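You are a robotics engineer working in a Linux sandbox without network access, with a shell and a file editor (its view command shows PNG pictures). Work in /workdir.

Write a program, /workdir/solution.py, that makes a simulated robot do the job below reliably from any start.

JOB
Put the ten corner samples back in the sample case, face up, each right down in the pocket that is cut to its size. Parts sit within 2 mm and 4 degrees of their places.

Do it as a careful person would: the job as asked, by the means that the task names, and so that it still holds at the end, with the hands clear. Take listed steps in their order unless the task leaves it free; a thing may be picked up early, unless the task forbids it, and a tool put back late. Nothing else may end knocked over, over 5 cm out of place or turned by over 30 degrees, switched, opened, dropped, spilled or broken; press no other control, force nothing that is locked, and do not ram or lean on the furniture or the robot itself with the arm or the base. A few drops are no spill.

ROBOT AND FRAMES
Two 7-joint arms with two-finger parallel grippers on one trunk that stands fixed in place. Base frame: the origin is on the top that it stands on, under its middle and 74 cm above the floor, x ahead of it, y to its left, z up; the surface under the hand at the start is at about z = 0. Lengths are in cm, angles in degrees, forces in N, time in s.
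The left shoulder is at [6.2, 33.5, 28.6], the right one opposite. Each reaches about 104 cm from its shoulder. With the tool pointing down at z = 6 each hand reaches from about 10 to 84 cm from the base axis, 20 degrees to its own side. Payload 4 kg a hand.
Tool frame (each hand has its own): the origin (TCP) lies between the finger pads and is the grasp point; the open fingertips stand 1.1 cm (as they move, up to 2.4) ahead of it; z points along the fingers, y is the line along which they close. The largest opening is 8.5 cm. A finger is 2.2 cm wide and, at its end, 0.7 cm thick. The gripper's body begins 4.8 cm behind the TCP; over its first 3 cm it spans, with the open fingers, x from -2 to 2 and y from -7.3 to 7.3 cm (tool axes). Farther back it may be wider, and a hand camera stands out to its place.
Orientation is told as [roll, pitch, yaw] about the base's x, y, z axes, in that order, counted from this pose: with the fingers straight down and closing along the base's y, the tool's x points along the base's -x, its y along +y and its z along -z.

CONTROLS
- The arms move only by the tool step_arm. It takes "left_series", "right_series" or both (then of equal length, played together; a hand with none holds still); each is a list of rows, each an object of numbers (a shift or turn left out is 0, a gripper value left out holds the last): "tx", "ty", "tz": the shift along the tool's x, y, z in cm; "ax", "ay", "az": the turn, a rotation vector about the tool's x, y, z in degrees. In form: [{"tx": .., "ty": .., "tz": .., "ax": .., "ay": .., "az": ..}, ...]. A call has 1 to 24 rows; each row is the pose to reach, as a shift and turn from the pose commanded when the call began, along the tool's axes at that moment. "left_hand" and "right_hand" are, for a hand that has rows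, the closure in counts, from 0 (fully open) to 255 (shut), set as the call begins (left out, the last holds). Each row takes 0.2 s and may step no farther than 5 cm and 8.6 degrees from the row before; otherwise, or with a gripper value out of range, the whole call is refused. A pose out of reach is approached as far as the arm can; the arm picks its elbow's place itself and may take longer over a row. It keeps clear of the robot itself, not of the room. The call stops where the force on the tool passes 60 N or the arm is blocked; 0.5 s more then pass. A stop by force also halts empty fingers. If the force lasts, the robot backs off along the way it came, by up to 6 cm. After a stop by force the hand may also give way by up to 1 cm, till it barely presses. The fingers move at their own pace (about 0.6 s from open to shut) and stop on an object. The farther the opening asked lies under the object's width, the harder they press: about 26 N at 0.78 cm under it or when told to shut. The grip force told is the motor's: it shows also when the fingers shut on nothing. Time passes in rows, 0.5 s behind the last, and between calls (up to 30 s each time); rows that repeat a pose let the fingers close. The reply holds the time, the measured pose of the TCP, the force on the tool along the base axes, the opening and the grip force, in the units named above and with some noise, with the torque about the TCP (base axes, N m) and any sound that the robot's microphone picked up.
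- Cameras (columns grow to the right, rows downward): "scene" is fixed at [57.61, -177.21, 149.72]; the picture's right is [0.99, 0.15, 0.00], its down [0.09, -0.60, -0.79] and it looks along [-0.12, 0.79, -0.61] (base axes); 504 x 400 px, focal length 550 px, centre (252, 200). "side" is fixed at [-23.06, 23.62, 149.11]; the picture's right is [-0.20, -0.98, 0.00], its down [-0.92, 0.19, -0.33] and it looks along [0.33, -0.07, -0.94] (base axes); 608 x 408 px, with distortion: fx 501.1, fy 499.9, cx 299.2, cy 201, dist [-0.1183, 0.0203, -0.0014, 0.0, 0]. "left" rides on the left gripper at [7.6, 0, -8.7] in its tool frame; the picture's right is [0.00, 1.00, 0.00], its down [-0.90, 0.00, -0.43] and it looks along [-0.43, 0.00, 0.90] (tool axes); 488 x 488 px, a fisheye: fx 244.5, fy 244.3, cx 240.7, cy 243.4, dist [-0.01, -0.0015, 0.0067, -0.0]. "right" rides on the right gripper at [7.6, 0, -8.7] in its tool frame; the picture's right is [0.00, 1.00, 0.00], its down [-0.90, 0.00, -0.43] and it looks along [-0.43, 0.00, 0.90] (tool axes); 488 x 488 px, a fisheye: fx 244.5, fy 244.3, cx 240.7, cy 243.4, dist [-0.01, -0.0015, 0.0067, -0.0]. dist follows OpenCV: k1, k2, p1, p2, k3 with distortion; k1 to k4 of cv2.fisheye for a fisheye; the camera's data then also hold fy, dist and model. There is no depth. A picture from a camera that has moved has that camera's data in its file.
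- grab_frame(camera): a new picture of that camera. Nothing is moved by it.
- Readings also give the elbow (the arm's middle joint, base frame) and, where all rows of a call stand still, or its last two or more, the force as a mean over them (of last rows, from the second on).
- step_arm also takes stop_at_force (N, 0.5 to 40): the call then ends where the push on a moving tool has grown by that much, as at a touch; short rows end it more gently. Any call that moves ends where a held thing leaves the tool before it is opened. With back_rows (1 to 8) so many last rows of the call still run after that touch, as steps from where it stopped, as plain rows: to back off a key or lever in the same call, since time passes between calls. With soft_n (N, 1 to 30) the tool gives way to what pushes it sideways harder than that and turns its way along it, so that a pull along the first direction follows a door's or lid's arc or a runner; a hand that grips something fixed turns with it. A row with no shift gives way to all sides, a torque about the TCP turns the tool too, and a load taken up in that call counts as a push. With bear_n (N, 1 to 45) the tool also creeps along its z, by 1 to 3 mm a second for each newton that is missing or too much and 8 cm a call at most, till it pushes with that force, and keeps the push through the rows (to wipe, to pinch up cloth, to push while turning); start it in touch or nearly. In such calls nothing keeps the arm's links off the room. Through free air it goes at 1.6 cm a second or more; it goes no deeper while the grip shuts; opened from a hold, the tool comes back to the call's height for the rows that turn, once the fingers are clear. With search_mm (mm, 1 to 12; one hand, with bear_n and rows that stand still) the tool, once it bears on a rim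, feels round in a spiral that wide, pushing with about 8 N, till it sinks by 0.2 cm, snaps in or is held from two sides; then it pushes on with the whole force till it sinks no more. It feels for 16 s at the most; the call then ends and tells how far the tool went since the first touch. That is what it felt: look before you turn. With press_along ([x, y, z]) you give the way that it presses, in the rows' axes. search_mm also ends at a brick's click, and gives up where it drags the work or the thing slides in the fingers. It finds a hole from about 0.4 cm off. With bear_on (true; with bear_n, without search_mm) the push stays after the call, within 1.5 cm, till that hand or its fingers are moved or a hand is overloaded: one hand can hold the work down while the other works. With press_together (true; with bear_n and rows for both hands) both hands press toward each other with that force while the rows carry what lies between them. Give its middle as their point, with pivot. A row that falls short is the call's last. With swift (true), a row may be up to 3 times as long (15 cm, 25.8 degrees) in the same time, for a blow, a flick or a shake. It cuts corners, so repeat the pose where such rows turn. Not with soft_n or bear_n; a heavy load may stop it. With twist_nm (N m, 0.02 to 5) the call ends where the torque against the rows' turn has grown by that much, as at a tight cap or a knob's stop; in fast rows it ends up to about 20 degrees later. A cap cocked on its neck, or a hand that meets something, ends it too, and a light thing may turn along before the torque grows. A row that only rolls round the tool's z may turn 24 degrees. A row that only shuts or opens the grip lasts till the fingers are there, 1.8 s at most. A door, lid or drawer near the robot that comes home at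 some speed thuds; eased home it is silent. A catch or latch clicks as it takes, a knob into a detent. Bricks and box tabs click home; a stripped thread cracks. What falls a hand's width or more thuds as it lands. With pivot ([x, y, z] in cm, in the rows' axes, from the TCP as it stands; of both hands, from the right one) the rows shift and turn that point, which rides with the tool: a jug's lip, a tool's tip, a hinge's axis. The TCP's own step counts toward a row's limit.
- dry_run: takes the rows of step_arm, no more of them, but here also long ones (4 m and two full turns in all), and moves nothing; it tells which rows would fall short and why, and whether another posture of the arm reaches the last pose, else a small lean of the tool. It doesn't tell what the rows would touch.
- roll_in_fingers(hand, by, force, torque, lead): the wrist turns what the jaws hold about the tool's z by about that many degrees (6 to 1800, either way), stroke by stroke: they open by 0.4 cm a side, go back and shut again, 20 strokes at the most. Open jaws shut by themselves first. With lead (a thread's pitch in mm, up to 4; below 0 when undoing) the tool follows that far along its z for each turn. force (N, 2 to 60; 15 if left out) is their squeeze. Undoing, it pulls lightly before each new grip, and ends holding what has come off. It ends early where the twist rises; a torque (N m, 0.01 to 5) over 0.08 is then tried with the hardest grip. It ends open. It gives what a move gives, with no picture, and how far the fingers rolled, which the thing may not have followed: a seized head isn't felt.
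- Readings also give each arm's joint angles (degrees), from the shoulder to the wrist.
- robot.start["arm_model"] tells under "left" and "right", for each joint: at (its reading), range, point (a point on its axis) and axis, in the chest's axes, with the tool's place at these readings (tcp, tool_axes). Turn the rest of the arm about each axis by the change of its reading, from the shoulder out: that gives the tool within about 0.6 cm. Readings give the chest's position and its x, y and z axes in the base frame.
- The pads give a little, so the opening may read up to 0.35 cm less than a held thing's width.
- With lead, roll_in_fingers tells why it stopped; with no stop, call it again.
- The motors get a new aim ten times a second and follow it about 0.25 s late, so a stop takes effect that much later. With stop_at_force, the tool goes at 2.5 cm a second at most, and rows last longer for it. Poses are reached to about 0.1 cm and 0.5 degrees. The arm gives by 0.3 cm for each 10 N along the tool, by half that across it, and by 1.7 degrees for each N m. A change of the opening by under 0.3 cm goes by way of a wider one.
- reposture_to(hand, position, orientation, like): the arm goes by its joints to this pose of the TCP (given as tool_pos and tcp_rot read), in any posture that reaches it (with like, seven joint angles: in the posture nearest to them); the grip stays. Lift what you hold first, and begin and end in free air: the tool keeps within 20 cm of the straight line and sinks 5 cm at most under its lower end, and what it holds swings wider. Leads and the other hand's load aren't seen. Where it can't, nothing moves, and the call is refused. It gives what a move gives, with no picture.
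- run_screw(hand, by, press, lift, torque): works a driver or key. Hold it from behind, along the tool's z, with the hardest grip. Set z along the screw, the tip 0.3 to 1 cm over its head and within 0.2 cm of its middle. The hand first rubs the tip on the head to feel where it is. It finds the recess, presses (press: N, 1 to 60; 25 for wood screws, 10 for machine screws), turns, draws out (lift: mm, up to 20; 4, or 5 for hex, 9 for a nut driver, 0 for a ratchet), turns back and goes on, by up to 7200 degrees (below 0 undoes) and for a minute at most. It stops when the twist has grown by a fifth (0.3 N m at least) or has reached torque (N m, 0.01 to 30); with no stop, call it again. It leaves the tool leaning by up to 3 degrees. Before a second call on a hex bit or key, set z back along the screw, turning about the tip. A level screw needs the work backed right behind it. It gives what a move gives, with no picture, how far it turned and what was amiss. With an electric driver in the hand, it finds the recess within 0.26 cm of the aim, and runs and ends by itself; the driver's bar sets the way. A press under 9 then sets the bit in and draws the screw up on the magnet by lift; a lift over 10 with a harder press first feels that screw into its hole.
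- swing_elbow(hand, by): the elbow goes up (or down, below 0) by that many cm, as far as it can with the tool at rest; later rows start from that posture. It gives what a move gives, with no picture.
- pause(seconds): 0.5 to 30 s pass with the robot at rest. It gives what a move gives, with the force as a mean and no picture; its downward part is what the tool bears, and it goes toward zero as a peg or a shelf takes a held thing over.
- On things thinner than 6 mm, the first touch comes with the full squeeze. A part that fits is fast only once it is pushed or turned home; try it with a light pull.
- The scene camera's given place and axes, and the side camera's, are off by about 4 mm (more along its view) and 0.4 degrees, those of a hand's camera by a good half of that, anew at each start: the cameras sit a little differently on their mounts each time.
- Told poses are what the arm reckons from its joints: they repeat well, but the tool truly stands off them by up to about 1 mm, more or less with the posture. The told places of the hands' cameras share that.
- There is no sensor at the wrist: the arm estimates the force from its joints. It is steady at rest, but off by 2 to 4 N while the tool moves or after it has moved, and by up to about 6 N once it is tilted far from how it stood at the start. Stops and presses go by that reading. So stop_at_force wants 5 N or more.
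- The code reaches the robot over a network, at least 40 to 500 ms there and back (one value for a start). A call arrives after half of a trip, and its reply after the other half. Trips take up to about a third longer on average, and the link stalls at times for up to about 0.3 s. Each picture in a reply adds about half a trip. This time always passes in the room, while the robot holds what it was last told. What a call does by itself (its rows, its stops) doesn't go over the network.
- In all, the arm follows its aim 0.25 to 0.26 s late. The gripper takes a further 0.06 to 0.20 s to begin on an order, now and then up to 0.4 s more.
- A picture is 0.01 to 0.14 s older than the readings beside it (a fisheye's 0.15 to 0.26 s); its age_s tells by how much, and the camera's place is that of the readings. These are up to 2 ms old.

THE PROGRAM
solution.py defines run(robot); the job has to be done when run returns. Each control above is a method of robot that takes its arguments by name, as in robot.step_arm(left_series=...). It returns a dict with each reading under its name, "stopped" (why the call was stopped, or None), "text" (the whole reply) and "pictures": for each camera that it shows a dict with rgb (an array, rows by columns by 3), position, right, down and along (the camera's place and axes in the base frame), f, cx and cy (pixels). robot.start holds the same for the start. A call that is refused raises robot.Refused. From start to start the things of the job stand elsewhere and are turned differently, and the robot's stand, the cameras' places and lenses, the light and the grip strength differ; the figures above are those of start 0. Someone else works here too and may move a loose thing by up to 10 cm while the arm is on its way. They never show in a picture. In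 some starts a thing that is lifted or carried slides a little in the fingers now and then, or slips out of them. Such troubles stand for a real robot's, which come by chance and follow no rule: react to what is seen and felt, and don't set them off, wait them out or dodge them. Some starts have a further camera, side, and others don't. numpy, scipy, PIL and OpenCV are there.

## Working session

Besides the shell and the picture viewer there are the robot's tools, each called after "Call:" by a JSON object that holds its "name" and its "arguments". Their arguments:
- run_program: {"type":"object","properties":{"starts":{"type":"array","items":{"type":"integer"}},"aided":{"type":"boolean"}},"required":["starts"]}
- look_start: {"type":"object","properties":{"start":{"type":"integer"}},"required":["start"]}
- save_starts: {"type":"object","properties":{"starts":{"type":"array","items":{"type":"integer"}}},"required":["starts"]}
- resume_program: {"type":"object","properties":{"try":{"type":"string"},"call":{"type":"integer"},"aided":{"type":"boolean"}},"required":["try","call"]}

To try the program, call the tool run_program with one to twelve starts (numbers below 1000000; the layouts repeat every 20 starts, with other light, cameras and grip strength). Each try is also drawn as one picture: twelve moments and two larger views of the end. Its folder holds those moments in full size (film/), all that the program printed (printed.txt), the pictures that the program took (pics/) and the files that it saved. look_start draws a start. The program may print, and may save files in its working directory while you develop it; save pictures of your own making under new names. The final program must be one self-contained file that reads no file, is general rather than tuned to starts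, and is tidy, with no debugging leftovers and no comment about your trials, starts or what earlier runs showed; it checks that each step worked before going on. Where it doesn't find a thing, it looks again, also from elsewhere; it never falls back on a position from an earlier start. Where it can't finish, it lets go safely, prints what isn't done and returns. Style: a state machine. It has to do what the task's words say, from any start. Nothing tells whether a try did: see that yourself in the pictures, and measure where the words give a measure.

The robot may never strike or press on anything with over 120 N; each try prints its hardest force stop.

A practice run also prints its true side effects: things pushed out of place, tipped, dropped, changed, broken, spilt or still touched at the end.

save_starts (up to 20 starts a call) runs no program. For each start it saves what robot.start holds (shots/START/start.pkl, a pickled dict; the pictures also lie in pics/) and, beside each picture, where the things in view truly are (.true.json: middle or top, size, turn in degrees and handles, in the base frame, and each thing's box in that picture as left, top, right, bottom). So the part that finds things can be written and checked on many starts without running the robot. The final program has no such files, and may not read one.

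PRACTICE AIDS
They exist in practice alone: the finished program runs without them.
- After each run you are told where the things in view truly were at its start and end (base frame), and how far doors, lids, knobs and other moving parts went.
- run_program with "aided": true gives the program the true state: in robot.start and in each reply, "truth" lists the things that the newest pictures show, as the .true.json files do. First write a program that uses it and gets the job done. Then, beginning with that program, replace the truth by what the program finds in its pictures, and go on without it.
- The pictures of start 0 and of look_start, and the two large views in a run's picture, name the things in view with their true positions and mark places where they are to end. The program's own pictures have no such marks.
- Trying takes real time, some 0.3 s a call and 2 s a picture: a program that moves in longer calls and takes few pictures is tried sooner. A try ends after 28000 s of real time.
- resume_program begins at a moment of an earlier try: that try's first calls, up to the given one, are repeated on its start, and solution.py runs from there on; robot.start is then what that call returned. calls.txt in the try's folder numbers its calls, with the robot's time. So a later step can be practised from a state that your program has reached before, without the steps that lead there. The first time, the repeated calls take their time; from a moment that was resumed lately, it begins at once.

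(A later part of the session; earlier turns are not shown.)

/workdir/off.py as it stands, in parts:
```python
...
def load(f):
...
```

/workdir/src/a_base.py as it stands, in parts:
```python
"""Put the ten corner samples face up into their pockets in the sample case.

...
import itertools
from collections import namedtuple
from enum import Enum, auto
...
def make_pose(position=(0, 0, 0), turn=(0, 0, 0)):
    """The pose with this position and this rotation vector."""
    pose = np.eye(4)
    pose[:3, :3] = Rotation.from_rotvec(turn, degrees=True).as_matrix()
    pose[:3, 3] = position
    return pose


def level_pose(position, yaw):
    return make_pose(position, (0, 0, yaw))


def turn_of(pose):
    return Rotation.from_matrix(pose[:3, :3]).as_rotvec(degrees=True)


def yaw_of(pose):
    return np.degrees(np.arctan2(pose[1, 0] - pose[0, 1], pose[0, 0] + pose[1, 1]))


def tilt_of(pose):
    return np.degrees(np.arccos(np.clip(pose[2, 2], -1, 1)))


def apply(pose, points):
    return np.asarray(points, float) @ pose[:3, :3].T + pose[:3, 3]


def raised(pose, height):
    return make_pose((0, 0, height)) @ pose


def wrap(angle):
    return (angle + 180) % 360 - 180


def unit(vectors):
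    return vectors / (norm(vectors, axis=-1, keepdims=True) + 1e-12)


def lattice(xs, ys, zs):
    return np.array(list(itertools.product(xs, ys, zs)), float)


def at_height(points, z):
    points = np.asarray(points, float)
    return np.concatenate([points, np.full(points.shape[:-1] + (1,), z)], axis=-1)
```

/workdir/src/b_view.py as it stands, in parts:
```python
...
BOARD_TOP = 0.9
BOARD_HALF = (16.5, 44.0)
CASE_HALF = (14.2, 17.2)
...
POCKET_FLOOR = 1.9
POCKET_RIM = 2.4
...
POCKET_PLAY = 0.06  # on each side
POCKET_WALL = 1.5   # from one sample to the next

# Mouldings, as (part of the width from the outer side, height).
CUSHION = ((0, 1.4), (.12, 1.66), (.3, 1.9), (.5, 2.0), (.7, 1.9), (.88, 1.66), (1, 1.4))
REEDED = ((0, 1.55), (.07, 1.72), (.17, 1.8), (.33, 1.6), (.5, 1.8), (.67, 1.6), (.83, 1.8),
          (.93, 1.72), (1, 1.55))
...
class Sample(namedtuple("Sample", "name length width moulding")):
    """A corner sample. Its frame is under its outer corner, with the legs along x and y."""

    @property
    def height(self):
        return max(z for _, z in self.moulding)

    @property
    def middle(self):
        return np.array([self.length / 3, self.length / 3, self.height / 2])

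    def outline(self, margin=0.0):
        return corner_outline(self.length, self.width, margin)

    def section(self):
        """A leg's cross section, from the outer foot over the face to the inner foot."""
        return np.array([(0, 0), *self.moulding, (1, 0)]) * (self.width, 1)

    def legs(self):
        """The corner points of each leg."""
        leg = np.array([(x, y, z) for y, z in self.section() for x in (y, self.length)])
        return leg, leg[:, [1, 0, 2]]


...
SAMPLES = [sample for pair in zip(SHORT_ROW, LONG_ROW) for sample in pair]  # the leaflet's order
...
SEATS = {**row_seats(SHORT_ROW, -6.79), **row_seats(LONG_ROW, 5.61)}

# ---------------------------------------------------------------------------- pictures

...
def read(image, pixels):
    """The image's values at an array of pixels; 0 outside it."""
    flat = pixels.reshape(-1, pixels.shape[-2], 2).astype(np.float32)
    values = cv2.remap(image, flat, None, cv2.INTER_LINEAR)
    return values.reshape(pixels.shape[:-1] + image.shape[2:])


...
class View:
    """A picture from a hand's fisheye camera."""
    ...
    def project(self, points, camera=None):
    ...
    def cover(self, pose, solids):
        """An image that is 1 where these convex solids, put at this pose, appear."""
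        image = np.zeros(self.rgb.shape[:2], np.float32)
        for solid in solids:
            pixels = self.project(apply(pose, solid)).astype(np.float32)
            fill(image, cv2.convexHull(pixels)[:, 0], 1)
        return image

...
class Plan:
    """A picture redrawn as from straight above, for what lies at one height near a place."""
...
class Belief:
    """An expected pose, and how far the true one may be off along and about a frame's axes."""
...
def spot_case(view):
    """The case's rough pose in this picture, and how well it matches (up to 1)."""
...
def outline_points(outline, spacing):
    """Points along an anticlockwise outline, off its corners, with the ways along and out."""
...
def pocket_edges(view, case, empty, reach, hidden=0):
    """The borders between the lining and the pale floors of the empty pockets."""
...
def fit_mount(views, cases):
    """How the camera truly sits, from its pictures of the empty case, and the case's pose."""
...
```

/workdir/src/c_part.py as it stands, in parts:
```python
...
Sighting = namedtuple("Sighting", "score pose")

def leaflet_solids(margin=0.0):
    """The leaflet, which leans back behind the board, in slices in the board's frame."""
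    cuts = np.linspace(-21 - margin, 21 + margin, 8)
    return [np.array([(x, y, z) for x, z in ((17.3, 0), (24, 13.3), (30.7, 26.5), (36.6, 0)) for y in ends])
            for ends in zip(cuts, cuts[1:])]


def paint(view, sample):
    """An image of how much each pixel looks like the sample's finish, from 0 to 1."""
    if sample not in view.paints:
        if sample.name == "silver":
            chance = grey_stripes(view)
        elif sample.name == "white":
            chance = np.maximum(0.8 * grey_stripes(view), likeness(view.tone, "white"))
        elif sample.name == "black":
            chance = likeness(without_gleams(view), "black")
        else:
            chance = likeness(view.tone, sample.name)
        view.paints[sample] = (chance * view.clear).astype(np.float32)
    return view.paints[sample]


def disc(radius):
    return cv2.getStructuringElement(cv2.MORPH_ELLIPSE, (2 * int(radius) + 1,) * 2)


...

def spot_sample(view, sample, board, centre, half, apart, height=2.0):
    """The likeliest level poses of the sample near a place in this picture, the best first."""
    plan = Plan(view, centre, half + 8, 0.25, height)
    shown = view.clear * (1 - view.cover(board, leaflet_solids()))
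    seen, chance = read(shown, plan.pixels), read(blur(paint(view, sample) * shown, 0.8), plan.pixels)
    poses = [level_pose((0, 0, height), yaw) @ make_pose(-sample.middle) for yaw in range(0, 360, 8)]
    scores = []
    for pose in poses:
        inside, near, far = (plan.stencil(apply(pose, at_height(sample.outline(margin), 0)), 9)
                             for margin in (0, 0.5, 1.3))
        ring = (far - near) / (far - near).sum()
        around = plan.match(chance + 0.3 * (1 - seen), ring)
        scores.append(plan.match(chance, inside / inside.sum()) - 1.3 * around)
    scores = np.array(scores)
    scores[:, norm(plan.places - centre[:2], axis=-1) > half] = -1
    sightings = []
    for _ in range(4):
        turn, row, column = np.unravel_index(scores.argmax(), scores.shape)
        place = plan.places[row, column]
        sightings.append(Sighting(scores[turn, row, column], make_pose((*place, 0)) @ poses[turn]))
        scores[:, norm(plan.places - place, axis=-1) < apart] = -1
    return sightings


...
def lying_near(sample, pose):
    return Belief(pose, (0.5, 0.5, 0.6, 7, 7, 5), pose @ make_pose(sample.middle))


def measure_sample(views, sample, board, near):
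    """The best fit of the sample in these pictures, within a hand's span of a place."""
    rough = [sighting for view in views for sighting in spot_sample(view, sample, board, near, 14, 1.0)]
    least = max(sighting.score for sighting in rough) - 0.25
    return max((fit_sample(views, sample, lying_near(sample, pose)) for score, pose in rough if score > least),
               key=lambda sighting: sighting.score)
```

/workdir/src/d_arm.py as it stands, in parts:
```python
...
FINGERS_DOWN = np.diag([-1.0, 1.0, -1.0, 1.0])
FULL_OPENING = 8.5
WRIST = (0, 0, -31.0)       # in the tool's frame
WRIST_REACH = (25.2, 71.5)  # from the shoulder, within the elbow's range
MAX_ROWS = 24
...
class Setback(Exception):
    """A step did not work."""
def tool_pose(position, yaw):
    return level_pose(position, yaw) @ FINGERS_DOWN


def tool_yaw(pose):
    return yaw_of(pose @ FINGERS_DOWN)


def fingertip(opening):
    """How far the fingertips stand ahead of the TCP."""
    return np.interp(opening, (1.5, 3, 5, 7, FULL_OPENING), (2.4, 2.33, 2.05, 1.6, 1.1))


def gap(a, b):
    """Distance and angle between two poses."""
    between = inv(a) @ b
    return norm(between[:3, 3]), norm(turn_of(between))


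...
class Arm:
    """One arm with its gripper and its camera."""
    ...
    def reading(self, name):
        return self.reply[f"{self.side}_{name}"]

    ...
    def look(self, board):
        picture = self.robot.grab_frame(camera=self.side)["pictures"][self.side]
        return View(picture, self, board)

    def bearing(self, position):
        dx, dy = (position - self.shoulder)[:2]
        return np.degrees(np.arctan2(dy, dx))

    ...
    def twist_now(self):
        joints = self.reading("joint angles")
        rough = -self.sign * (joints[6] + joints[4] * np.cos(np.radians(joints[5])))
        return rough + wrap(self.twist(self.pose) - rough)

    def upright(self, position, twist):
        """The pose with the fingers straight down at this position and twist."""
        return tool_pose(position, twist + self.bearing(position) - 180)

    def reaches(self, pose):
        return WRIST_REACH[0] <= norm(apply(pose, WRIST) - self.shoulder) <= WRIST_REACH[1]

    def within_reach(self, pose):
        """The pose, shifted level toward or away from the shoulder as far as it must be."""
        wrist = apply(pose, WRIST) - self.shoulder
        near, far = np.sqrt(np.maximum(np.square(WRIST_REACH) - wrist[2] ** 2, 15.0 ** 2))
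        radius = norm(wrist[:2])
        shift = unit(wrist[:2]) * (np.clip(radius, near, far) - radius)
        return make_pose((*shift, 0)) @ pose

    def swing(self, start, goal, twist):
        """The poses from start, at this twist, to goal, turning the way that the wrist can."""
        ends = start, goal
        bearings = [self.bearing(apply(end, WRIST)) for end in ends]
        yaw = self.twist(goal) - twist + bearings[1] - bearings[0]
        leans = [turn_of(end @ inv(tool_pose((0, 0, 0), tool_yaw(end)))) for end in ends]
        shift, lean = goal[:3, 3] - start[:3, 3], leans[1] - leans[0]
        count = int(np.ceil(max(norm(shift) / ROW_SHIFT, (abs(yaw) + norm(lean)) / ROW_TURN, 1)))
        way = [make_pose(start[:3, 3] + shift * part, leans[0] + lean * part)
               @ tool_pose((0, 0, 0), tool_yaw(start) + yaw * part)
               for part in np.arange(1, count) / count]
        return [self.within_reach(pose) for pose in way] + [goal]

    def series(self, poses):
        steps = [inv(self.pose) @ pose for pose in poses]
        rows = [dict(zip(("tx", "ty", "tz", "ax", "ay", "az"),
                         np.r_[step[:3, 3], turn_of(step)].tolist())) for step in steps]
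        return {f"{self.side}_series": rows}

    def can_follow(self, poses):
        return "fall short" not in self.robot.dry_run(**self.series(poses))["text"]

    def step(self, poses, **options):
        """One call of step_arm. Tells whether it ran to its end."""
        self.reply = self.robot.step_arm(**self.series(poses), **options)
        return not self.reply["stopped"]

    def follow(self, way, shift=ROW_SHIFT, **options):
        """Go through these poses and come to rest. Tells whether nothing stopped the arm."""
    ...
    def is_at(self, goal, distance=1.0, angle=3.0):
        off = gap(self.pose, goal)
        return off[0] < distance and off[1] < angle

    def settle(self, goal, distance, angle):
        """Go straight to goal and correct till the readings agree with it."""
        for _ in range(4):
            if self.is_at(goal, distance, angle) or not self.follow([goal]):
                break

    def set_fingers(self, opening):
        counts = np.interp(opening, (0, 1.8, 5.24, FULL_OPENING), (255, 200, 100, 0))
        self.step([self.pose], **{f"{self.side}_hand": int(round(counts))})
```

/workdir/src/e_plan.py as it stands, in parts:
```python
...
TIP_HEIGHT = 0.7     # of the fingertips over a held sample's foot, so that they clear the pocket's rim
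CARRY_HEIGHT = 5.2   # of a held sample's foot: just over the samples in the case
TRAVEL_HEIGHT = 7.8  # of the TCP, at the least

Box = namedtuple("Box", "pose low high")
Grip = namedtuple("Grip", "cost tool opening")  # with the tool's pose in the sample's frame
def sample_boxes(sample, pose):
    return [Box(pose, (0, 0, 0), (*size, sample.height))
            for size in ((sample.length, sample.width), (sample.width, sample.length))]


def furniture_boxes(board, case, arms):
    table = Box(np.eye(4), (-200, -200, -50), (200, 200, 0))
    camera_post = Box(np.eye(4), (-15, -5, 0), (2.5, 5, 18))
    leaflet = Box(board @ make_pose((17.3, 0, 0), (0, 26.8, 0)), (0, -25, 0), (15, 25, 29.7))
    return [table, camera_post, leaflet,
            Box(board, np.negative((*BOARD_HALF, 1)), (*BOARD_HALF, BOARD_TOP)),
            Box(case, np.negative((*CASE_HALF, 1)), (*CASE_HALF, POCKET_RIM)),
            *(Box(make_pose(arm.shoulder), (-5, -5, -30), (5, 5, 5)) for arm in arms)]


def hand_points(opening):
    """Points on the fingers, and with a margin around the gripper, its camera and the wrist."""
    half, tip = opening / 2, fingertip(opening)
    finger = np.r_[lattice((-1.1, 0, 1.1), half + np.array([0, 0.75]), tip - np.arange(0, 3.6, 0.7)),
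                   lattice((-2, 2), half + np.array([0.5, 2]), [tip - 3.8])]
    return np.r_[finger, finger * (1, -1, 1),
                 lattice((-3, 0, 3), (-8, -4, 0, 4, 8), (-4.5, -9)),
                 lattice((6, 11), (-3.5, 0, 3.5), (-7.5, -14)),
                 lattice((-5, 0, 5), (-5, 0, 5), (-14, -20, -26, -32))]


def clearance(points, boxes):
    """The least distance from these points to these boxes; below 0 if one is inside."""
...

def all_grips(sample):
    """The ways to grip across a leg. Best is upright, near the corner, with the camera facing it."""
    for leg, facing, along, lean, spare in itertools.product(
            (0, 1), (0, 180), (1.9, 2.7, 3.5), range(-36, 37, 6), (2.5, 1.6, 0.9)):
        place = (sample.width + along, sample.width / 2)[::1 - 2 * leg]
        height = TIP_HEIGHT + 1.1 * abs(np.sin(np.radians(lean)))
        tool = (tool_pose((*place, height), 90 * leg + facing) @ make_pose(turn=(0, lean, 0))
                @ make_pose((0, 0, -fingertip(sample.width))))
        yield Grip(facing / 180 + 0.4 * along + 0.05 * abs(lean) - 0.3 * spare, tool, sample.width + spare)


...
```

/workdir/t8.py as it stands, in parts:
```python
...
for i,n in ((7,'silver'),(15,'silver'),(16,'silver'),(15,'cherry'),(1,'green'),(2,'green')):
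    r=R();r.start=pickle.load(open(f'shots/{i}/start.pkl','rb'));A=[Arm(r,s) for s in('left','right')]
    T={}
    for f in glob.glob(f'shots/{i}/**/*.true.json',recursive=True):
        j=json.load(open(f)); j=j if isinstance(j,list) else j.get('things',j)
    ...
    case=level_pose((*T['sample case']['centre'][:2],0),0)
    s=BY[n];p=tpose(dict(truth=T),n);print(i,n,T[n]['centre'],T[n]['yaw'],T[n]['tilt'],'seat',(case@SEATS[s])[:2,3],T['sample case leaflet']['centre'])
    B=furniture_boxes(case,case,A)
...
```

View /workdir/v/a.png

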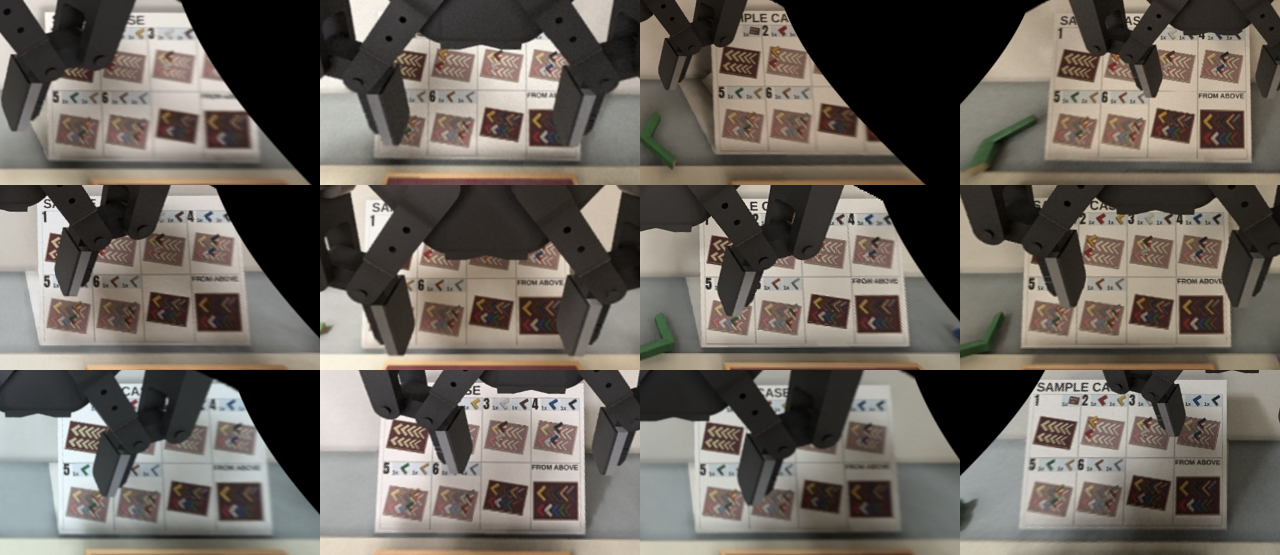

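```bash
cd /workdir && python - <<'EOF'
import re
def sub(f,a,b):
    s=open(f).read(); assert s.count(a)==1,(f,a,s.count(a)); open(f,'w').write(s.replace(a,b))
sub('src/a_base.py','from collections import namedtuple','from collections import Counter, namedtuple')
sub('src/b_view.py','POCKET_WALL = 1.5   # from one sample to the next\n','''POCKET_WALL = 1.5   # from one sample to the next
LEAFLET_HALF = 21.0
LEAFLET_HEIGHT = 29.7
LEAFLET = make_pose((17.3, 0, 0), (0, 26.8, 0))  # the middle of its foot, behind the board, and its lean
''')
s=open('src/b_view.py').read().rstrip('\n')+'''


def spot_leaflet(views, board):
    """The leaflet's pose, slid along the board till its four columns of red drawings match."""
    ys = np.arange(-32, 32, 0.25)
    points = apply(board @ LEAFLET, lattice([0], ys, (5, 6, 7, 8, 18, 19, 20, 21))).reshape(len(ys), -1, 3)
    red = sum(read(view.tone[..., 1] * view.clear, view.project(points)).sum(1) for view in views)
    seen = sum(read(view.clear, view.project(points)).sum(1) for view in views)

    def match(shift):
        return sum(abs(ys - shift - middle) < 3.5 for middle in (-15.3, -5.1, 5.1, 15.3)) @ (red / (seen + 1))

    return board @ LEAFLET @ make_pose((0, max(np.arange(-9, 9, 0.25), key=match), 0))


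'''
open('src/b_view.py','w').write(s)
s=open('src/c_part.py').read()
a=s.index('def leaflet_solids');b=s.index('def paint')
s=s[:a]+'''def leaflet_solids():
    """The leaflet's face in strips, which stay convex in a fisheye's picture."""
    cuts = np.linspace(-LEAFLET_HALF, LEAFLET_HALF, 8)
    return [lattice([0], ends, np.linspace(0, LEAFLET_HEIGHT, 4)) for ends in zip(cuts, cuts[1:])]


'''+s[b:]
s=s.replace('def spot_sample(view, sample, board, centre, half, apart, height=2.0):','def spot_sample(view, sample, leaflet, centre, half, apart):')
s=s.replace('plan = Plan(view, centre, half + 8, 0.25, height)','height = centre[2]\n    plan = Plan(view, centre, half + 8, 0.25, height)')
s=s.replace('view.cover(board, leaflet_solids())','view.cover(leaflet, leaflet_solids())')
s=s.replace('def measure_sample(views, sample, board, near):','def measure_sample(views, sample, leaflet, near):').replace('spot_sample(view, sample, board, near, 14, 1.0)','spot_sample(view, sample, leaflet, near, 14, 1.0)')
open('src/c_part.py','w').write(s)
sub('src/d_arm.py','WRIST = (0, 0, -31.0)       # in the tool\'s frame\n','CAMERA = (7.6, 0, -8.7)     # in the tool\'s frame\nWRIST = (0, 0, -31.0)\n')
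sub('src/d_arm.py','''    def reaches(self, pose):
        return WRIST_REACH[0] <= norm(apply(pose, WRIST) - self.shoulder) <= WRIST_REACH[1]
''','''    def brought_to(self, pose, position):
        """The pose moved to this position and turned with the shoulder, which keeps its twist."""
        turn = self.bearing(position) - self.bearing(pose[:3, 3])
        return self.within_reach(level_pose(position, turn) @ make_pose(-pose[:3, 3]) @ pose)

    def strain(self, pose):
        """0 for a pose that is easy to reach, more near the joints' limits, and endless past them."""
        reach, twist = norm(apply(pose, WRIST) - self.shoulder), abs(self.twist(pose))
        if twist > 152 or not WRIST_REACH[0] <= reach <= WRIST_REACH[1]:
            return np.inf
        return 0.2 * max(0, reach - 65) + 0.03 * max(0, twist - 125)
''')
sub('src/d_arm.py','''    def swing(self, start, goal, twist):
        """The poses from start, at this twist, to goal, turning the way that the wrist can."""
''','''    def route(self, stops):
        """The poses from here through these stops."""
        twists = [self.twist_now()] + [self.twist(stop) for stop in stops]
        return [pose for leg in zip([self.pose] + stops, stops, twists) for pose in self.swing(*leg)]

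    def swing(self, start, goal, twist):
        """The poses from start, at this twist, to goal, turning the way that the wrist can."""
''')
sub('src/d_arm.py','''    def can_follow(self, poses):
        return "fall short" not in self.robot.dry_run(**self.series(poses))["text"]
''','''    def can_visit(self, stops):
        """Whether the robot finds that the arm can go through these stops."""
        way = self.route(stops)
        stride = len(way) // (MAX_ROWS - len(stops)) + 1
        rows = [pose for count, pose in enumerate(way, 1)
                if count % stride == 0 or any(pose is stop for stop in stops)]
        return "fall short" not in self.robot.dry_run(**self.series(rows))["text"]
''')
sub('src/d_arm.py','''    def set_fingers(self, opening):''','''    def raise_elbow(self):
        self.reply = self.robot.swing_elbow(hand=self.side, by=30)

    def set_fingers(self, opening):''')
s=open('src/e_plan.py').read()
a=s.index('def furniture_boxes');b=s.index('def hand_points')
s=s[:a]+'''def furniture_boxes(board, case, leaflet, arms):
    table = Box(np.eye(4), (-200, -200, -50), (200, 200, 0))
    camera_post = Box(np.eye(4), (-15, -5, 0), (2.5, 5, 18))
    return [table, camera_post,
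            Box(leaflet, (0, -LEAFLET_HALF - 1, 0), (15, LEAFLET_HALF + 1, LEAFLET_HEIGHT)),
            Box(board, np.negative((*BOARD_HALF, 1)), (*BOARD_HALF, BOARD_TOP)),
            Box(case, np.negative((*CASE_HALF, 1)), (*CASE_HALF, POCKET_RIM)),
            *(Box(make_pose(arm.shoulder), (-5, -5, -30), (5, 5, 5)) for arm in arms)]


'''+s[b:]
a=s.index('def all_grips')
s=s[:a]+'''def grip_pose(sample, leg=0, facing=0, along=1.9, lean=0):
    """The tool's pose on a sample, across one leg and this far along it from the other."""
    place = (sample.width + along, sample.width / 2)[::1 - 2 * leg]
    height = TIP_HEIGHT + 1.1 * abs(np.sin(np.radians(lean)))
    return (tool_pose((*place, height), 90 * leg + facing) @ make_pose(turn=(0, lean, 0))
            @ make_pose((0, 0, -fingertip(sample.width))))


def possible_grips(arm, sample, pose, boxes):
    """The grips that this arm has room for. Best is upright, near the corner, with the camera facing it."""
    boxes = boxes + sample_boxes(sample, pose)
    for leg, facing, along, lean in itertools.product((0, 1), (0, 180), (1.9, 2.7, 3.5), range(-36, 37, 6)):
        tool = grip_pose(sample, leg, facing, along, lean)
        strain = max(arm.strain(pose @ tool), arm.strain(pose @ raised(tool, APPROACH)))
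        for spare in (2.5, 1.6, 0.9) if np.isfinite(strain) else ():
            room = clearance(apply(pose @ tool, hand_points(sample.width + spare)), boxes)
            if room > 0:
                cost = facing / 180 + 0.4 * along + 0.05 * abs(lean) - 0.3 * spare + 5 * max(0, 0.5 - room)
                yield Grip(cost + strain, tool, sample.width + spare)


def grips_for(arm, grips, goal):
    """Those grips with which the arm can put the sample at goal, the best first."""
    rated = [grip._replace(cost=grip.cost + arm.strain(goal @ grip.tool)) for grip in grips]
    return sorted((grip for grip in rated if np.isfinite(grip.cost)), key=lambda grip: grip.cost)


def free_spots(sample, near, board, boxes):
    """Poses at which the sample can lie flat with room around it, the nearest first."""
    places = np.r_[lattice((-9, -4.5, 0, 4.5, 9), (-37, -33, -29, -25, 25, 29, 33, 37), [BOARD_TOP]),
                   lattice((-9, 0, 9), (-54, 54), [0])]
    outline = outline_points(sample.outline(2.0), 1.0)[0] + (0, 0, 0.5)
    for place in sorted(apply(board, places), key=lambda place: norm(place - near)):
        for yaw in range(0, 360, 30):
            spot = level_pose(place, yaw) @ make_pose(sample.middle * (-1, -1, 0))
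            if clearance(apply(spot, np.r_[outline, [sample.middle]]), boxes) > 0.45:
                yield spot


'''
s=s.replace('TRAVEL_HEIGHT = 7.8  # of the TCP, at the least\n','TRAVEL_HEIGHT = 7.5  # of the TCP, at the least\nAPPROACH = 4.5       # the last stretch to a grip, which is felt for\n')
open('src/e_plan.py','w').write(s)
EOF
cat > src/f_job.py <<'EOF'
# ---------------------------------------------------------------------------- the job

GOOD_SPOT = 0.5  # the least scores that count as seeing a sample
GOOD_FIT = 0.5
MAX_SETBACKS = 8  # for each sample

# Where the hands look from, in the board's frame: (x, y to the hand's own side).
LOOKOUTS = ((-14, 24), (9, 36), (-12, 44), (0, 6), (9, 52), (-22, 10))


class State(Enum):
    FIND_CASE = auto()
    CALIBRATE = auto()
    CHOOSE = auto()
    SEARCH = auto()
    MEASURE = auto()
    PLAN = auto()
    PICK = auto()
    CARRY = auto()
    INSERT = auto()
    CHECK = auto()
    SET_DOWN = auto()
    RECOVER = auto()
    REVIEW = auto()
    FINISH = auto()
    END = auto()


class Job:
    """The state machine. Each state is the method of its name, which returns the next state."""

    def __init__(self, robot):
        self.robot = robot
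        self.arms = [Arm(robot, "right"), Arm(robot, "left")]
        self.arm = self.arms[1]  # the one at work; the other is parked
        self.board = self.case = self.leaflet = None
        self.places = {}  # each sample's pose, as last seen
        self.seated = set()
        self.setbacks = Counter()
        self.false_leads = []
        self.sample = None  # the one being worked on
        self.views = []
        self.grip = None
        self.spot = None  # where it is to be put down for a better grip, if anywhere
        self.held = None  # its pose in the tool's frame, while it is in the fingers

    def run(self):
        state = State.FIND_CASE
        while state is not State.END:
            try:
                state = getattr(self, state.name.lower())()
            except (Setback, self.robot.Refused) as trouble:
                print(f"{state.name}: {trouble}")
                self.setbacks[self.sample] += 1
                state = State.RECOVER if self.setbacks[self.sample] <= MAX_SETBACKS + 3 else State.END
        missing = [sample.name for sample in SAMPLES if sample not in self.seated]
        print("Not in their pockets: " + ", ".join(missing) if missing else "All samples are in their pockets.")

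    # ------------------------------------------------------------------------ states

    def find_case(self):
        views = []
        for lookout, arm in itertools.product((None, (35, 15, 32), (35, 40, 32)), self.arms):
            if lookout:
                arm.follow(arm.route([arm.brought_to(arm.pose, np.multiply(lookout, (1, arm.sign, 1)))]))
            views.append(arm.look(None))
            rough, score = spot_case(views[-1])
            if score > 0.3:
                self.board = self.case = rough
                self.leaflet = spot_leaflet([arm.look(rough) for arm in self.arms], rough)
                return State.CALIBRATE
        raise Setback("the case is not to be seen")

    def calibrate(self):
        for arm in self.arms:
            self.use(arm)
            views = []
            for y, z, twist in ((0, 13, 80), (8, 10, 0), (-8, 10, 0), (0, 13, -80)):
                over = arm.upright(apply(self.case, (2, y, z)), arm.sign * twist)
                views.append(self.look_from(over @ make_pose((-CAMERA[0], 0, 0))))
            case = spot_case(views[0])[0]
            for _ in range(2):
                case, arm.mount = fit_mount(views, [fit_case(view, case, SAMPLES)[0] for view in views])
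            if min(len(pocket_edges(view, case, SAMPLES, 1).points) for view in views) < 150:
                raise Setback("the pictures of the case disagree")
            self.case = case
        self.board = self.case
        return State.SEARCH

    def search(self):
        """Look around till every sample whose place is not known has been seen."""
        wanted = [sample for sample in self.to_do() if sample not in self.places]
        lookouts = [(arm, apply(self.board, (x, arm.sign * y, 21)))
                    for some in (LOOKOUTS[:3], LOOKOUTS[3:])
                    for arm in sorted(self.arms, key=lambda arm: arm is not self.arm) for x, y in some]
        if self.sample:
            lookouts.insert(0, (self.arm, at_height(self.arm.pose[:2, 3], 21)))
        best = {}
        for count, (arm, position) in enumerate(lookouts, 1):
            self.use(arm)
            view = self.look_from(arm.upright(position, -100 * arm.sign))
            for sample in wanted:
                sighting = self.likeliest(view, sample)
                if sample not in best or sighting.score > best[sample].score:
                    best[sample] = sighting
                    self.places[sample] = sighting.pose
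            if min(score for score, _ in best.values()) > GOOD_SPOT and (self.sample or count >= 6):
                break
        return State.CHOOSE

    def choose(self):
        """Take the next sample of the leaflet, or one that lies on the case, and the arm for it."""
        if not self.to_do():
            return State.REVIEW
        if any(sample not in self.places for sample in self.to_do()):
            return State.SEARCH
        self.sample = max(self.to_do(), key=lambda sample: self.on_case(self.middle_of(sample)))

        def effort(arm):
            grips = grips_for(arm, self.grips_of(arm), self.seat)
            distance = norm(self.middle_of(self.sample) - arm.shoulder)
            return min([grip.cost for grip in grips] + [3]) + 0.03 * distance

        self.use(min(self.arms, key=effort))
        return State.MEASURE

    def measure(self):
        """Fit the sample's pose, and its neighbours', from two sides."""
        sample, middle = self.sample, self.middle_of(self.sample)
        self.arm.set_fingers(FULL_OPENING)
        over = self.arm.upright(at_height(middle[:2], 10), -100 * self.arm.sign)
        self.views = [self.look_from(over @ make_pose(shift)) for shift in ((-7, -4, 0), (-2, 4, 0))]
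        if not self.refit(sample):
            self.false_leads.append((sample, middle))
            del self.places[sample]
            raise Setback(f"the {sample.name} sample is not where it seemed to be")
        for other in self.to_do():
            if other is not sample and norm(self.middle_of(other) - self.middle_of(sample)) < 14:
                self.refit(other)
        if norm((self.middle_of(sample) - middle)[:2]) > 4:
            raise Setback(f"the {sample.name} sample has moved")
        return State.PLAN

    def plan(self):
        """Find a grip that takes the sample to its pocket, or else to a spot where it is easier to grip."""
        arm, sample, pose = self.arm, self.sample, self.places[self.sample]
        grips = sorted(self.grips_of(arm), key=lambda grip: grip.cost)
        direct = [(grip, self.seat, None) for grip in grips_for(arm, grips, self.seat)[:15]]
        by_a_spot = ((grip, spot, spot) for grip in grips[:15]
                     for spot in itertools.islice(self.spots(grip.tool), 1))
        for grip, goal, spot in itertools.chain(direct, by_a_spot):
            above = raised(grip.tool, APPROACH)
            if arm.can_visit([pose @ above, pose @ grip.tool, pose @ above, goal @ above, goal @ grip.tool]):
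                self.grip, self.spot = grip, spot
                return State.PICK
        raise Setback(f"there is no way to grip the {sample.name} sample")

    def pick(self):
        arm, sample, grip = self.arm, self.sample, self.grip
        self.travel(self.places[sample] @ raised(grip.tool, APPROACH))
        self.confirm_place()
        arm.set_fingers(grip.opening)
        arm.settle(self.places[sample] @ raised(grip.tool, APPROACH / 2), 0.1, 0.5)
        if not arm.follow([self.places[sample] @ grip.tool], 0.4, stop_at_force=8):
            raise Setback(f"the fingers met something beside the {sample.name} sample")
        self.confirm_place()
        arm.set_fingers(0)
        if abs(arm.opening - sample.width) > 0.15:
            raise Setback(f"the fingers did not close on the {sample.name} sample")
        pose = self.places[sample]
        self.held = inv(arm.pose) @ pose
        height = max(CARRY_HEIGHT, pose[2, 3] + 1.5)
        lifted = level_pose((*pose[:2, 3], height), yaw_of(pose)) @ inv(self.held)
        arm.follow([raised(arm.pose, 1.5), arm.within_reach(lifted)], 1.0)
        self.check_hold()
        return State.CARRY if self.spot is None else State.SET_DOWN

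    def carry(self):
        """Bring the sample beside its pocket, from where the camera sees them both."""
        hover, pocket = self.above_seat(CARRY_HEIGHT - POCKET_FLOOR), apply(self.seat, self.sample.middle)
        camera, ahead = apply(hover, CAMERA), hover[:3, 2]
        aim = camera + ahead * (pocket - camera)[2] / ahead[2]
        view = self.look_from(make_pose(pocket - aim) @ hover)
        self.measure_hold(view)
        self.measure_pocket(view)
        return State.INSERT

    def insert(self):
        """Lower the sample till it touches; if that is on the rim, feel for the pocket."""
        arm = self.arm
        self.travel(self.above_seat(CARRY_HEIGHT - POCKET_FLOOR))
        arm.follow([self.above_seat(1.5)], 0.5, stop_at_force=8)
        self.measure_hold(arm.look(self.board))
        arm.settle(self.above_seat(0.9), 0.03, 0.15)
        arm.follow([self.above_seat(-0.6)], 0.15, stop_at_force=6)
        self.check_hold()
        if self.height_in_pocket() > 0.25:
            arm.step([arm.pose] * 3, bear_n=8, search_mm=3)
            self.check_hold()
        if self.height_in_pocket() > 0.25:
            raise Setback(f"the {self.sample.name} sample does not go into its pocket")
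        self.let_go()
        return State.CHECK

    def check(self):
        """See from two sides whether the sample lies right down in its pocket."""
        arm, sample = self.arm, self.sample
        arm.set_fingers(FULL_OPENING)
        over = tool_pose(at_height(self.middle_of(sample)[:2], 9), tool_yaw(arm.pose))
        views = [self.look_from(over @ make_pose(shift)) for shift in ((-2, 4, 0), (-8, -4, 0))]
        if not self.is_seated(views, sample):
            raise Setback(f"the {sample.name} sample is not right down in its pocket")
        self.seated.add(sample)
        return State.CHOOSE

    def set_down(self):
        """Put the sample on a free spot, to be gripped anew."""
        self.travel(raised(self.spot, CARRY_HEIGHT) @ inv(self.held))
        self.arm.follow([raised(self.spot, -0.6) @ inv(self.held)], 0.3, stop_at_force=6)
        self.check_hold()
        self.let_go()
        self.setbacks[self.sample] += 0.5
        return State.CHOOSE

    def recover(self):
        arm, sample = self.arm, self.sample
        arm.step([arm.pose])
        if sample is None:
            return State.FIND_CASE
        if self.held is not None and arm.opening > sample.width / 2:
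            self.spot = next(self.spots(inv(self.held)), self.places[sample])
            return State.SET_DOWN
        if self.held is not None:
            self.held = None
            del self.places[sample]
        elif arm.reading("grip_force") > 5:
            arm.set_fingers(min(arm.opening + 0.6, FULL_OPENING))
        arm.follow([raised(arm.pose, max(0, 10 - arm.pose[2, 3]))], 1.0)
        return State.CHOOSE

    def review(self):
        return State.FINISH

    def finish(self):
        self.park()
        return State.END

    # ------------------------------------------------------------------------ what is known

    def to_do(self):
        return [sample for sample in SAMPLES
                if sample not in self.seated and self.setbacks[sample] < MAX_SETBACKS]

    @property
    def seat(self):
        return self.case @ SEATS[self.sample]

    def above_seat(self, height):
        """The tool's pose that holds the sample this high over its pocket's floor."""
        return raised(self.seat, height) @ inv(self.held)

    def height_in_pocket(self):
        return apply(inv(self.seat) @ self.arm.pose @ self.held, self.sample.middle * (1, 1, 0))[2]

    def middle_of(self, sample):
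        return apply(self.places[sample], sample.middle)

    def on_case(self, position):
        return (abs(apply(inv(self.case), position)[:2]) < CASE_HALF).all()

    def furniture(self):
        return furniture_boxes(self.board, self.case, self.leaflet, self.arms)

    def obstacles(self):
        return self.furniture() + [box for sample, pose in self.places.items() if sample is not self.sample
                                   for box in sample_boxes(sample, pose)]

    def grips_of(self, arm):
        return possible_grips(arm, self.sample, self.places[self.sample], self.obstacles())

    def spots(self, tool):
        """Free spots where the sample can be put with this grip, and then be taken with the best."""
        return (spot for spot in free_spots(self.sample, self.arm.pose[:3, 3], self.board, self.obstacles())
                if self.arm.strain(spot @ tool) == self.arm.strain(spot @ grip_pose(self.sample)) == 0
                and self.room([spot @ raised(tool, APPROACH)]) > 2)

    # ------------------------------------------------------------------------ looking

    def look_from(self, pose):
        """A picture from this pose, or from as near it as there is room and reach for."""
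        arm = self.arm
        back = make_pose(unit((arm.shoulder - pose[:3, 3]) * (1, 1, 0)))
        for _ in range(25):
            if self.room([arm.within_reach(pose)]) > 1:
                break
            pose = back @ pose
        self.travel(arm.within_reach(pose))
        return arm.look(self.board)

    def likeliest(self, view, sample):
        """The best sighting of the sample in this picture, with doubt on places that are taken or misled before."""
        doubtful = [place for other, place in self.false_leads if other is sample]
        doubtful += [self.middle_of(other) for other in self.places
                     if other in self.seated or (sample.name == "silver" and other is not sample)] * 2
        heights = (2.0, 4.5) if self.sample else (2.0,)
        sightings = [Sighting(score - 0.2 * sum(norm((apply(pose, sample.middle) - place)[:2]) < 3 for place in doubtful), pose)
                     for height in heights
                     for score, pose in spot_sample(view, sample, self.leaflet, at_height(view.camera[:2, 3], height), 28, 4)]
        return max(sightings, key=lambda sighting: sighting.score)

    def refit(self, sample):
        middle = self.middle_of(sample)
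        heights = (3.6, 5.0) if self.on_case(middle) else (2.0,)
        score, pose = max((measure_sample(self.views, sample, self.leaflet, at_height(middle[:2], height))
                           for height in heights), key=lambda sighting: sighting.score)
        if score > GOOD_FIT:
            self.places[sample] = pose
        return score > GOOD_FIT

    def confirm_place(self):
        """See that the sample still lies where it was measured, and refine that."""
        sample, view = self.sample, self.arm.look(self.board)
        self.views.append(view)
        pose = fit_sample(self.views, sample, lying_near(sample, self.places[sample])).pose
        if fit_sample([view], sample, Belief(pose, (0.05, 0.05, 0.05, 0.5, 0.5, 0.5), pose)).score < 0.4:
            raise Setback(f"the {sample.name} sample has moved")
        self.places[sample] = pose

    def measure_hold(self, view):
        """Fit how the sample sits in the fingers, which leave it free to slide and tip along their pads."""
        self.check_hold()
        tool = self.arm.pose
        belief = Belief(tool @ squared(self.sample, self.held), (0.3, 0.04, 0.15, 0.5, 3, 0.25), tool @ make_pose((0, 0, 2)))
        score, pose = fit_sample([view], self.sample, belief)
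        if score < 0.3:
            raise Setback(f"the {self.sample.name} sample sits badly in the fingers")
        self.held = inv(tool) @ pose

    def measure_pocket(self, view):
        empty = [sample for sample in SAMPLES if sample not in self.seated]
        hidden = cv2.dilate(view.cover(self.arm.pose @ self.held, self.sample.legs()), disc(3))
        for looked_anew in (False, True):
            rough = spot_case(view)[0] if looked_anew else self.case
            rough = fit_case(view, flat(rough), empty, hidden)[0]
            case, agreeing = fit_case(view, flat(rough), [self.sample], hidden)
            if agreeing >= 25:
                self.case = case
                self.places.update({sample: case @ SEATS[sample] for sample in self.seated})
                return
        raise Setback(f"the {self.sample.name} sample's pocket is not to be seen")

    def is_seated(self, views, sample):
        seat = self.case @ SEATS[sample]
        score, pose = fit_sample(views, sample, lying_near(sample, seat))
        corners = apply(inv(seat) @ pose, at_height(sample.outline(), 0))
        return score > 0.4 and corners[:, 2].max() < 0.4

    # ------------------------------------------------------------------------ moving

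    def use(self, arm):
        if arm is not self.arm:
            self.park()
            self.arm = arm

    def park(self):
        arm = self.arm
        self.travel(arm.upright(np.array([32, 44 * arm.sign, 30]), -90 * arm.sign))
        arm.raise_elbow()

    def room(self, poses):
        """How far the hand, with what it holds, stays from the furniture at these poses."""
        points = hand_points(self.arm.opening)
        if self.held is not None:
            points = np.r_[points, apply(self.held, np.concatenate(self.sample.legs()))]
        return clearance(np.concatenate([apply(pose, points) for pose in poses]), self.furniture())

    def travel(self, goal):
        """Go to goal over the samples. If need be, turn on the way where there is more room."""
        arm = self.arm
        ends = [raised(end, max(0, TRAVEL_HEIGHT - end[2, 3])) for end in (arm.pose, goal)]
        roomy = [arm.brought_to(end, np.r_[np.clip(end[0, 3], 24, self.board[0, 3] + 7), end[1:3, 3]])
                 for end in ends]
        ways = arm.route(ends + [goal]), arm.route([ends[0], *roomy, ends[1], goal])
        arrived = arm.follow(max(ways, key=lambda way: min(self.room(way), 1)))
        if self.held is not None:
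            self.check_hold()
        if not (arrived and arm.is_at(goal)):
            raise Setback(f"the {arm.side} arm did not get through")

    def check_hold(self):
        if abs(self.arm.opening - self.sample.width) > 0.3:
            raise Setback(f"the {self.sample.name} sample has slipped")

    def let_go(self):
        arm = self.arm
        self.places[self.sample], self.held = arm.pose @ self.held, None
        arm.set_fingers(self.sample.width + 0.6)
        arm.follow([raised(arm.pose, APPROACH)], 1.0)


def run(robot):
    Job(robot).run()
EOF
python - <<'EOF'
def sub(f,a,b):
    s=open(f).read(); assert s.count(a)==1,(f,a,s.count(a)); open(f,'w').write(s.replace(a,b))
sub('/workdir/src/a_base.py','def wrap(angle):','''def flat(pose):
    """The pose laid level on the table."""
    return level_pose((*pose[:2, 3], 0), yaw_of(pose))


def wrap(angle):''')
sub('/workdir/src/b_view.py','''    flat = pixels.reshape(-1, pixels.shape[-2], 2).astype(np.float32)
    values = cv2.remap(image, flat, None, cv2.INTER_LINEAR)''','''    rows = pixels.reshape(-1, pixels.shape[-2], 2).astype(np.float32)
    values = cv2.remap(image, rows, None, cv2.INTER_LINEAR)''')
sub('/workdir/src/e_plan.py','def possible_grips(','''def squared(sample, held):
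    """A sample's pose in the tool's frame once the pads have centred its leg and turned it their way."""
    across = held[:3, abs(held[1, :2]).argmax()]
    pads = make_pose((0, 0, fingertip(sample.width)))
    pose = pads @ make_pose(turn=np.degrees(np.cross(across, (0, np.sign(across[1]), 0)))) @ inv(pads) @ held
    pose[1, 3] = -np.sign(across[1]) * sample.width / 2
    return pose


def possible_grips(''')
EOF
cat > dev.py <<'EOF'


# ======================= dev logging
import pickle as _pk, time as _tm, traceback as _tb
_L=open('log.txt','w'); _T={}; _S=[]; _J=[None]; _clk=[0]
np.set_printoptions(precision=2,suppress=True,linewidth=200)
def _log(*a): print('%6.1f'%_clk[0],*a,file=_L,flush=True)
class _Rob:
    def __init__(s,r): s.r=r; s.start=r.start; s.Refused=r.Refused; s.note(r.start)
    def note(s,r):
        for t in r.get('truth') or []: _T[t['name'].replace(' corner sample','')]=t
        _clk[0]=r.get('clock',_clk[0])
    def __getattr__(s,n):
        def f(**k):
            r=getattr(s.r,n)(**k)
            if n=='grab_frame': s.note(r)
            _clk[0]=r.get('clock',_clk[0])
            if n=='dry_run': _log('   dry',r['text'][:260])
            elif r.get('stopped'): _log('   STOP',r['stopped'][:90])
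            for key in r:
                if 'sound' in key or 'heard' in key or 'since the first' in key: _log('   ',key,r[key])
            return r
        return f
def _err(sm,p):
    t=_T.get(sm.name)
    if not t: return np.r_[apply(p,sm.middle),yaw_of(p),tilt_of(p)]
    L=sm.length
    return np.r_[apply(p,(L/2,L/2,sm.height/2))-t['centre'],wrap(np.degrees(np.arctan2(p[1,0],p[0,0]))-t['yaw']),tilt_of(p),t['tilt']]
def _wrap(cls,name,after):
    f=getattr(cls,name)
    def g(s,*a,**k):
        r=f(s,*a,**k); after(s,r,*a,**k); return r
    setattr(cls,name,g)
_st=['']
def _state(name):
    f=getattr(Job,name)
    def g(s):
        _J[0]=s;_st[0]=name;_log(name.upper(),s.sample and s.sample.name,s.arm.side)
        try: return f(s)
        except Exception as e: _log('!!!',type(e).__name__,e); raise
    setattr(Job,name,g)
for _s in State:
    if _s is not State.END: _state(_s.name.lower())
def _look(a,v,*_):
    j=_J[0];v.no=len(_S)
    _S.append(dict(tag=_st[0],name=j.sample and j.sample.name,side=a.side,pic={k:x for k,x in v.picture.items() if k!='rgb'},truth=dict(_T),pose=a.pose,width=a.opening,mount=a.mount,board=j.board,case=j.case,leaflet=j.leaflet,held=j.held,places={k.name:p for k,p in j.places.items()},seated=[k.name for k in j.seated],clock=_clk[0]))
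_wrap(Arm,'look',_look)
def _step(a,r,poses,**k):
    j=_J[0];x=''
    if _st[0]=='insert' and j.held is not None:
        e=inv(j.seat)@a.pose@j.held;m=j.sample.middle*(1,1,0);x='in seat %s %s'%(apply(e,m)-m,turn_of(e))
    g=gap(a.pose,poses[-1])
    _log('   step',len(poses),*['%s=%s'%i for i in k.items()],a.pose[:3,3].round(1),'off %.2f %.2f'%g,'F',a.reading('wrist_force'),'w',a.opening,x or np.round(a.reading('joint angles')).astype(int))
_wrap(Arm,'step',_step)
_wrap(Arm,'raise_elbow',lambda a,r:_log('   elbow',a.reading('elbow'),np.round(a.reading('joint angles')).astype(int)))
_fs=fit_sample;_ms=measure_sample;_q=[0]
def fit_sample(views,sm,b,*a,**k):
    r=_fs(views,sm,b,*a,**k)
    if not _q[0]:
        d=inv(b.frame)@r.pose@inv(b.pose)@b.frame
        _log('  fit',sm.name,[v.no for v in views],'%.2f'%r.score,'err',_err(sm,r.pose),'chg',d[:3,3],turn_of(d))
    return r
def measure_sample(views,sm,*a):
    _q[0]=1;r=_ms(views,sm,*a);_q[0]=0
    _log('  meas',sm.name,[v.no for v in views],'%.2f'%r.score,'err',_err(sm,r.pose));return r
_fc=fit_case
def fit_case(v,*a):
    r=_fc(v,*a)
    if _st[0]!='calibrate': _log('  case',v.no,r[0][:3,3],'%.2f'%yaw_of(r[0]),r[1])
    return r
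_wrap(Job,'likeliest',lambda j,r,v,sm:r.score>.4 and _log('  spot',sm.name,v.no,'%.2f'%r.score,_err(sm,r.pose)))
_wrap(Job,'plan',lambda j,r:_log('  grip cost %.2f yaw %d lean %d open %.1f'%(j.grip.cost,round(tool_yaw(j.grip.tool)),round(tilt_of(j.grip.tool@FINGERS_DOWN)),j.grip.opening-j.sample.width),j.grip.tool[:3,3],'spot',None if j.spot is None else j.spot[:3,3]))
_wrap(Job,'calibrate',lambda j,r:_log('  cal',j.case[:2,3],'%.2f'%yaw_of(j.case),'leaflet',j.leaflet[:2,3],_T.get('sample case leaflet',{}).get('centre'),*[np.r_[a.mount[:3,3],turn_of(a.mount)] for a in j.arms]))
_run=run
def run(robot):
    try: _run(_Rob(robot))
    except Exception: _log(_tb.format_exc()); raise
    finally: _pk.dump(_S,open('meta.pkl','wb')); _log('cpu',_tm.process_time())
EOF
cat > mk.sh <<'EOF'
#!/bin/sh
cd /workdir; if [ "$1" = final ]; then cat src/*.py > solution.py; else cat src/*.py dev.py $@ > solution.py; fi; python -m py_compile solution.py && wc -l solution.py
EOF
chmod +x mk.sh; ./mk.sh; python -m pyflakes solution.py 2>&1 | head
cat > t9.py <<'EOF'
exec(open('off.py').read())
import json
class R: pass
for i in range(20):
    r=R();r.start=pickle.load(open(f'shots/{i}/start.pkl','rb'));A=[Arm(r,s) for s in('right','left')]
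    T={}
    for f in glob.glob(f'shots/{i}/**/*.true.json',recursive=True):
        j=json.load(open(f)); j=j if isinstance(j,list) else j.get('things',j)
        for t in j: T[t['name'].replace(' corner sample','')]=t
    C=[spot_case(View(r.start['pictures'][a.side],a,None)) for a in A];case=C[0][0]
    l=spot_leaflet([View(r.start['pictures'][a.side],a,case) for a in A],case)
    print(i,*[(c[:2,3]-T['sample case']['centre'][:2],round(yaw_of(c)),round(float(s),2)) for c,s in C],round(l[1,3]-T['sample case leaflet']['centre'][1],1))
EOF
python t9.py
```

```text
1351 solution.py
python3.13: No module named pyflakes
0 (array([0.09, 0.21]), 0, 0.8) (array([-0.1 ,  0.44]), 0, 0.56) 0.9
1 (array([ 0.43, -0.29]), 0, 0.76) (array([0.12, 0.02]), 0, 0.61) -0.0
2 (array([-0.12, -0.36]), 0, 0.68) (array([0.75, 0.14]), 0, 0.41) -0.2
3 (array([-0.46, -0.48]), 0, 0.81) (array([-0.19, -0.18]), 0, 0.75) 0.7
4 (array([-0.13, -0.07]), 0, 0.81) (array([-0.32, -0.15]), 0, 0.57) -0.1
5 (array([-0.11, -0.03]), 0, 0.8) (array([0.32, 0.57]), 0, 0.71) 0.5
6 (array([-0.23,  0.07]), 0, 0.77) (array([-0.24, -0.22]), 0, 0.84) 0.1
7 (array([-0.03, -0.14]), 0, 0.79) (array([-0.12,  0.2 ]), 0, 0.64) 0.4
8 (array([-0.26, -0.42]), 0, 0.86) (array([ 0.08, -0.06]), 1, 0.48) 0.6
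9 (array([-0.08, -0.23]), 0, 0.81) (array([-0.1 ,  0.19]), 0, 0.76) 0.3
10 (array([-0.19,  0.12]), 0, 0.8) (array([-0.25,  0.09]), 0, 0.76) 0.4
11 (array([-0.54, -0.01]), 0, 0.64) (array([-0.42, -0.51]), 0, 0.82) -0.0
12 (array([ 0.22, -0.12]), 0, 0.8) (array([-0.39,  0.03]), 0, 0.64) -0.1
13 (array([0.12, 0.04]), 0, 0.76) (array([-0.02, -0.03]), 0, 0.78) 0.3
14 (array([-0.16, -0.19]), 0, 0.81) (array([-0.5 , -0.26]), 0, 0.63) -0.2
15 (array([-0.04,  0.26]), 0, 0.82) (array([-0.36, -0.56]), 0, 0.63) 0.0
16 (array([ 0.12, -0.21]), 0, 0.8) (array([ 0.11, -0.01]), 0, 0.66) 0.3
17 (array([ 0.24, -0.08]), 0, 0.78) (array([0.15, 0.3 ]), 0, 0.64) 0.2
18 (array([-0.12, -0.56]), 0, 0.75) (array([-0.33,  0.34]), 0, 0.66) -0.1
19 (array([-0.03, -0.16]), 0, 0.68) (array([-0.13,  0.4 ]), 0, 0.73) -0.1
```

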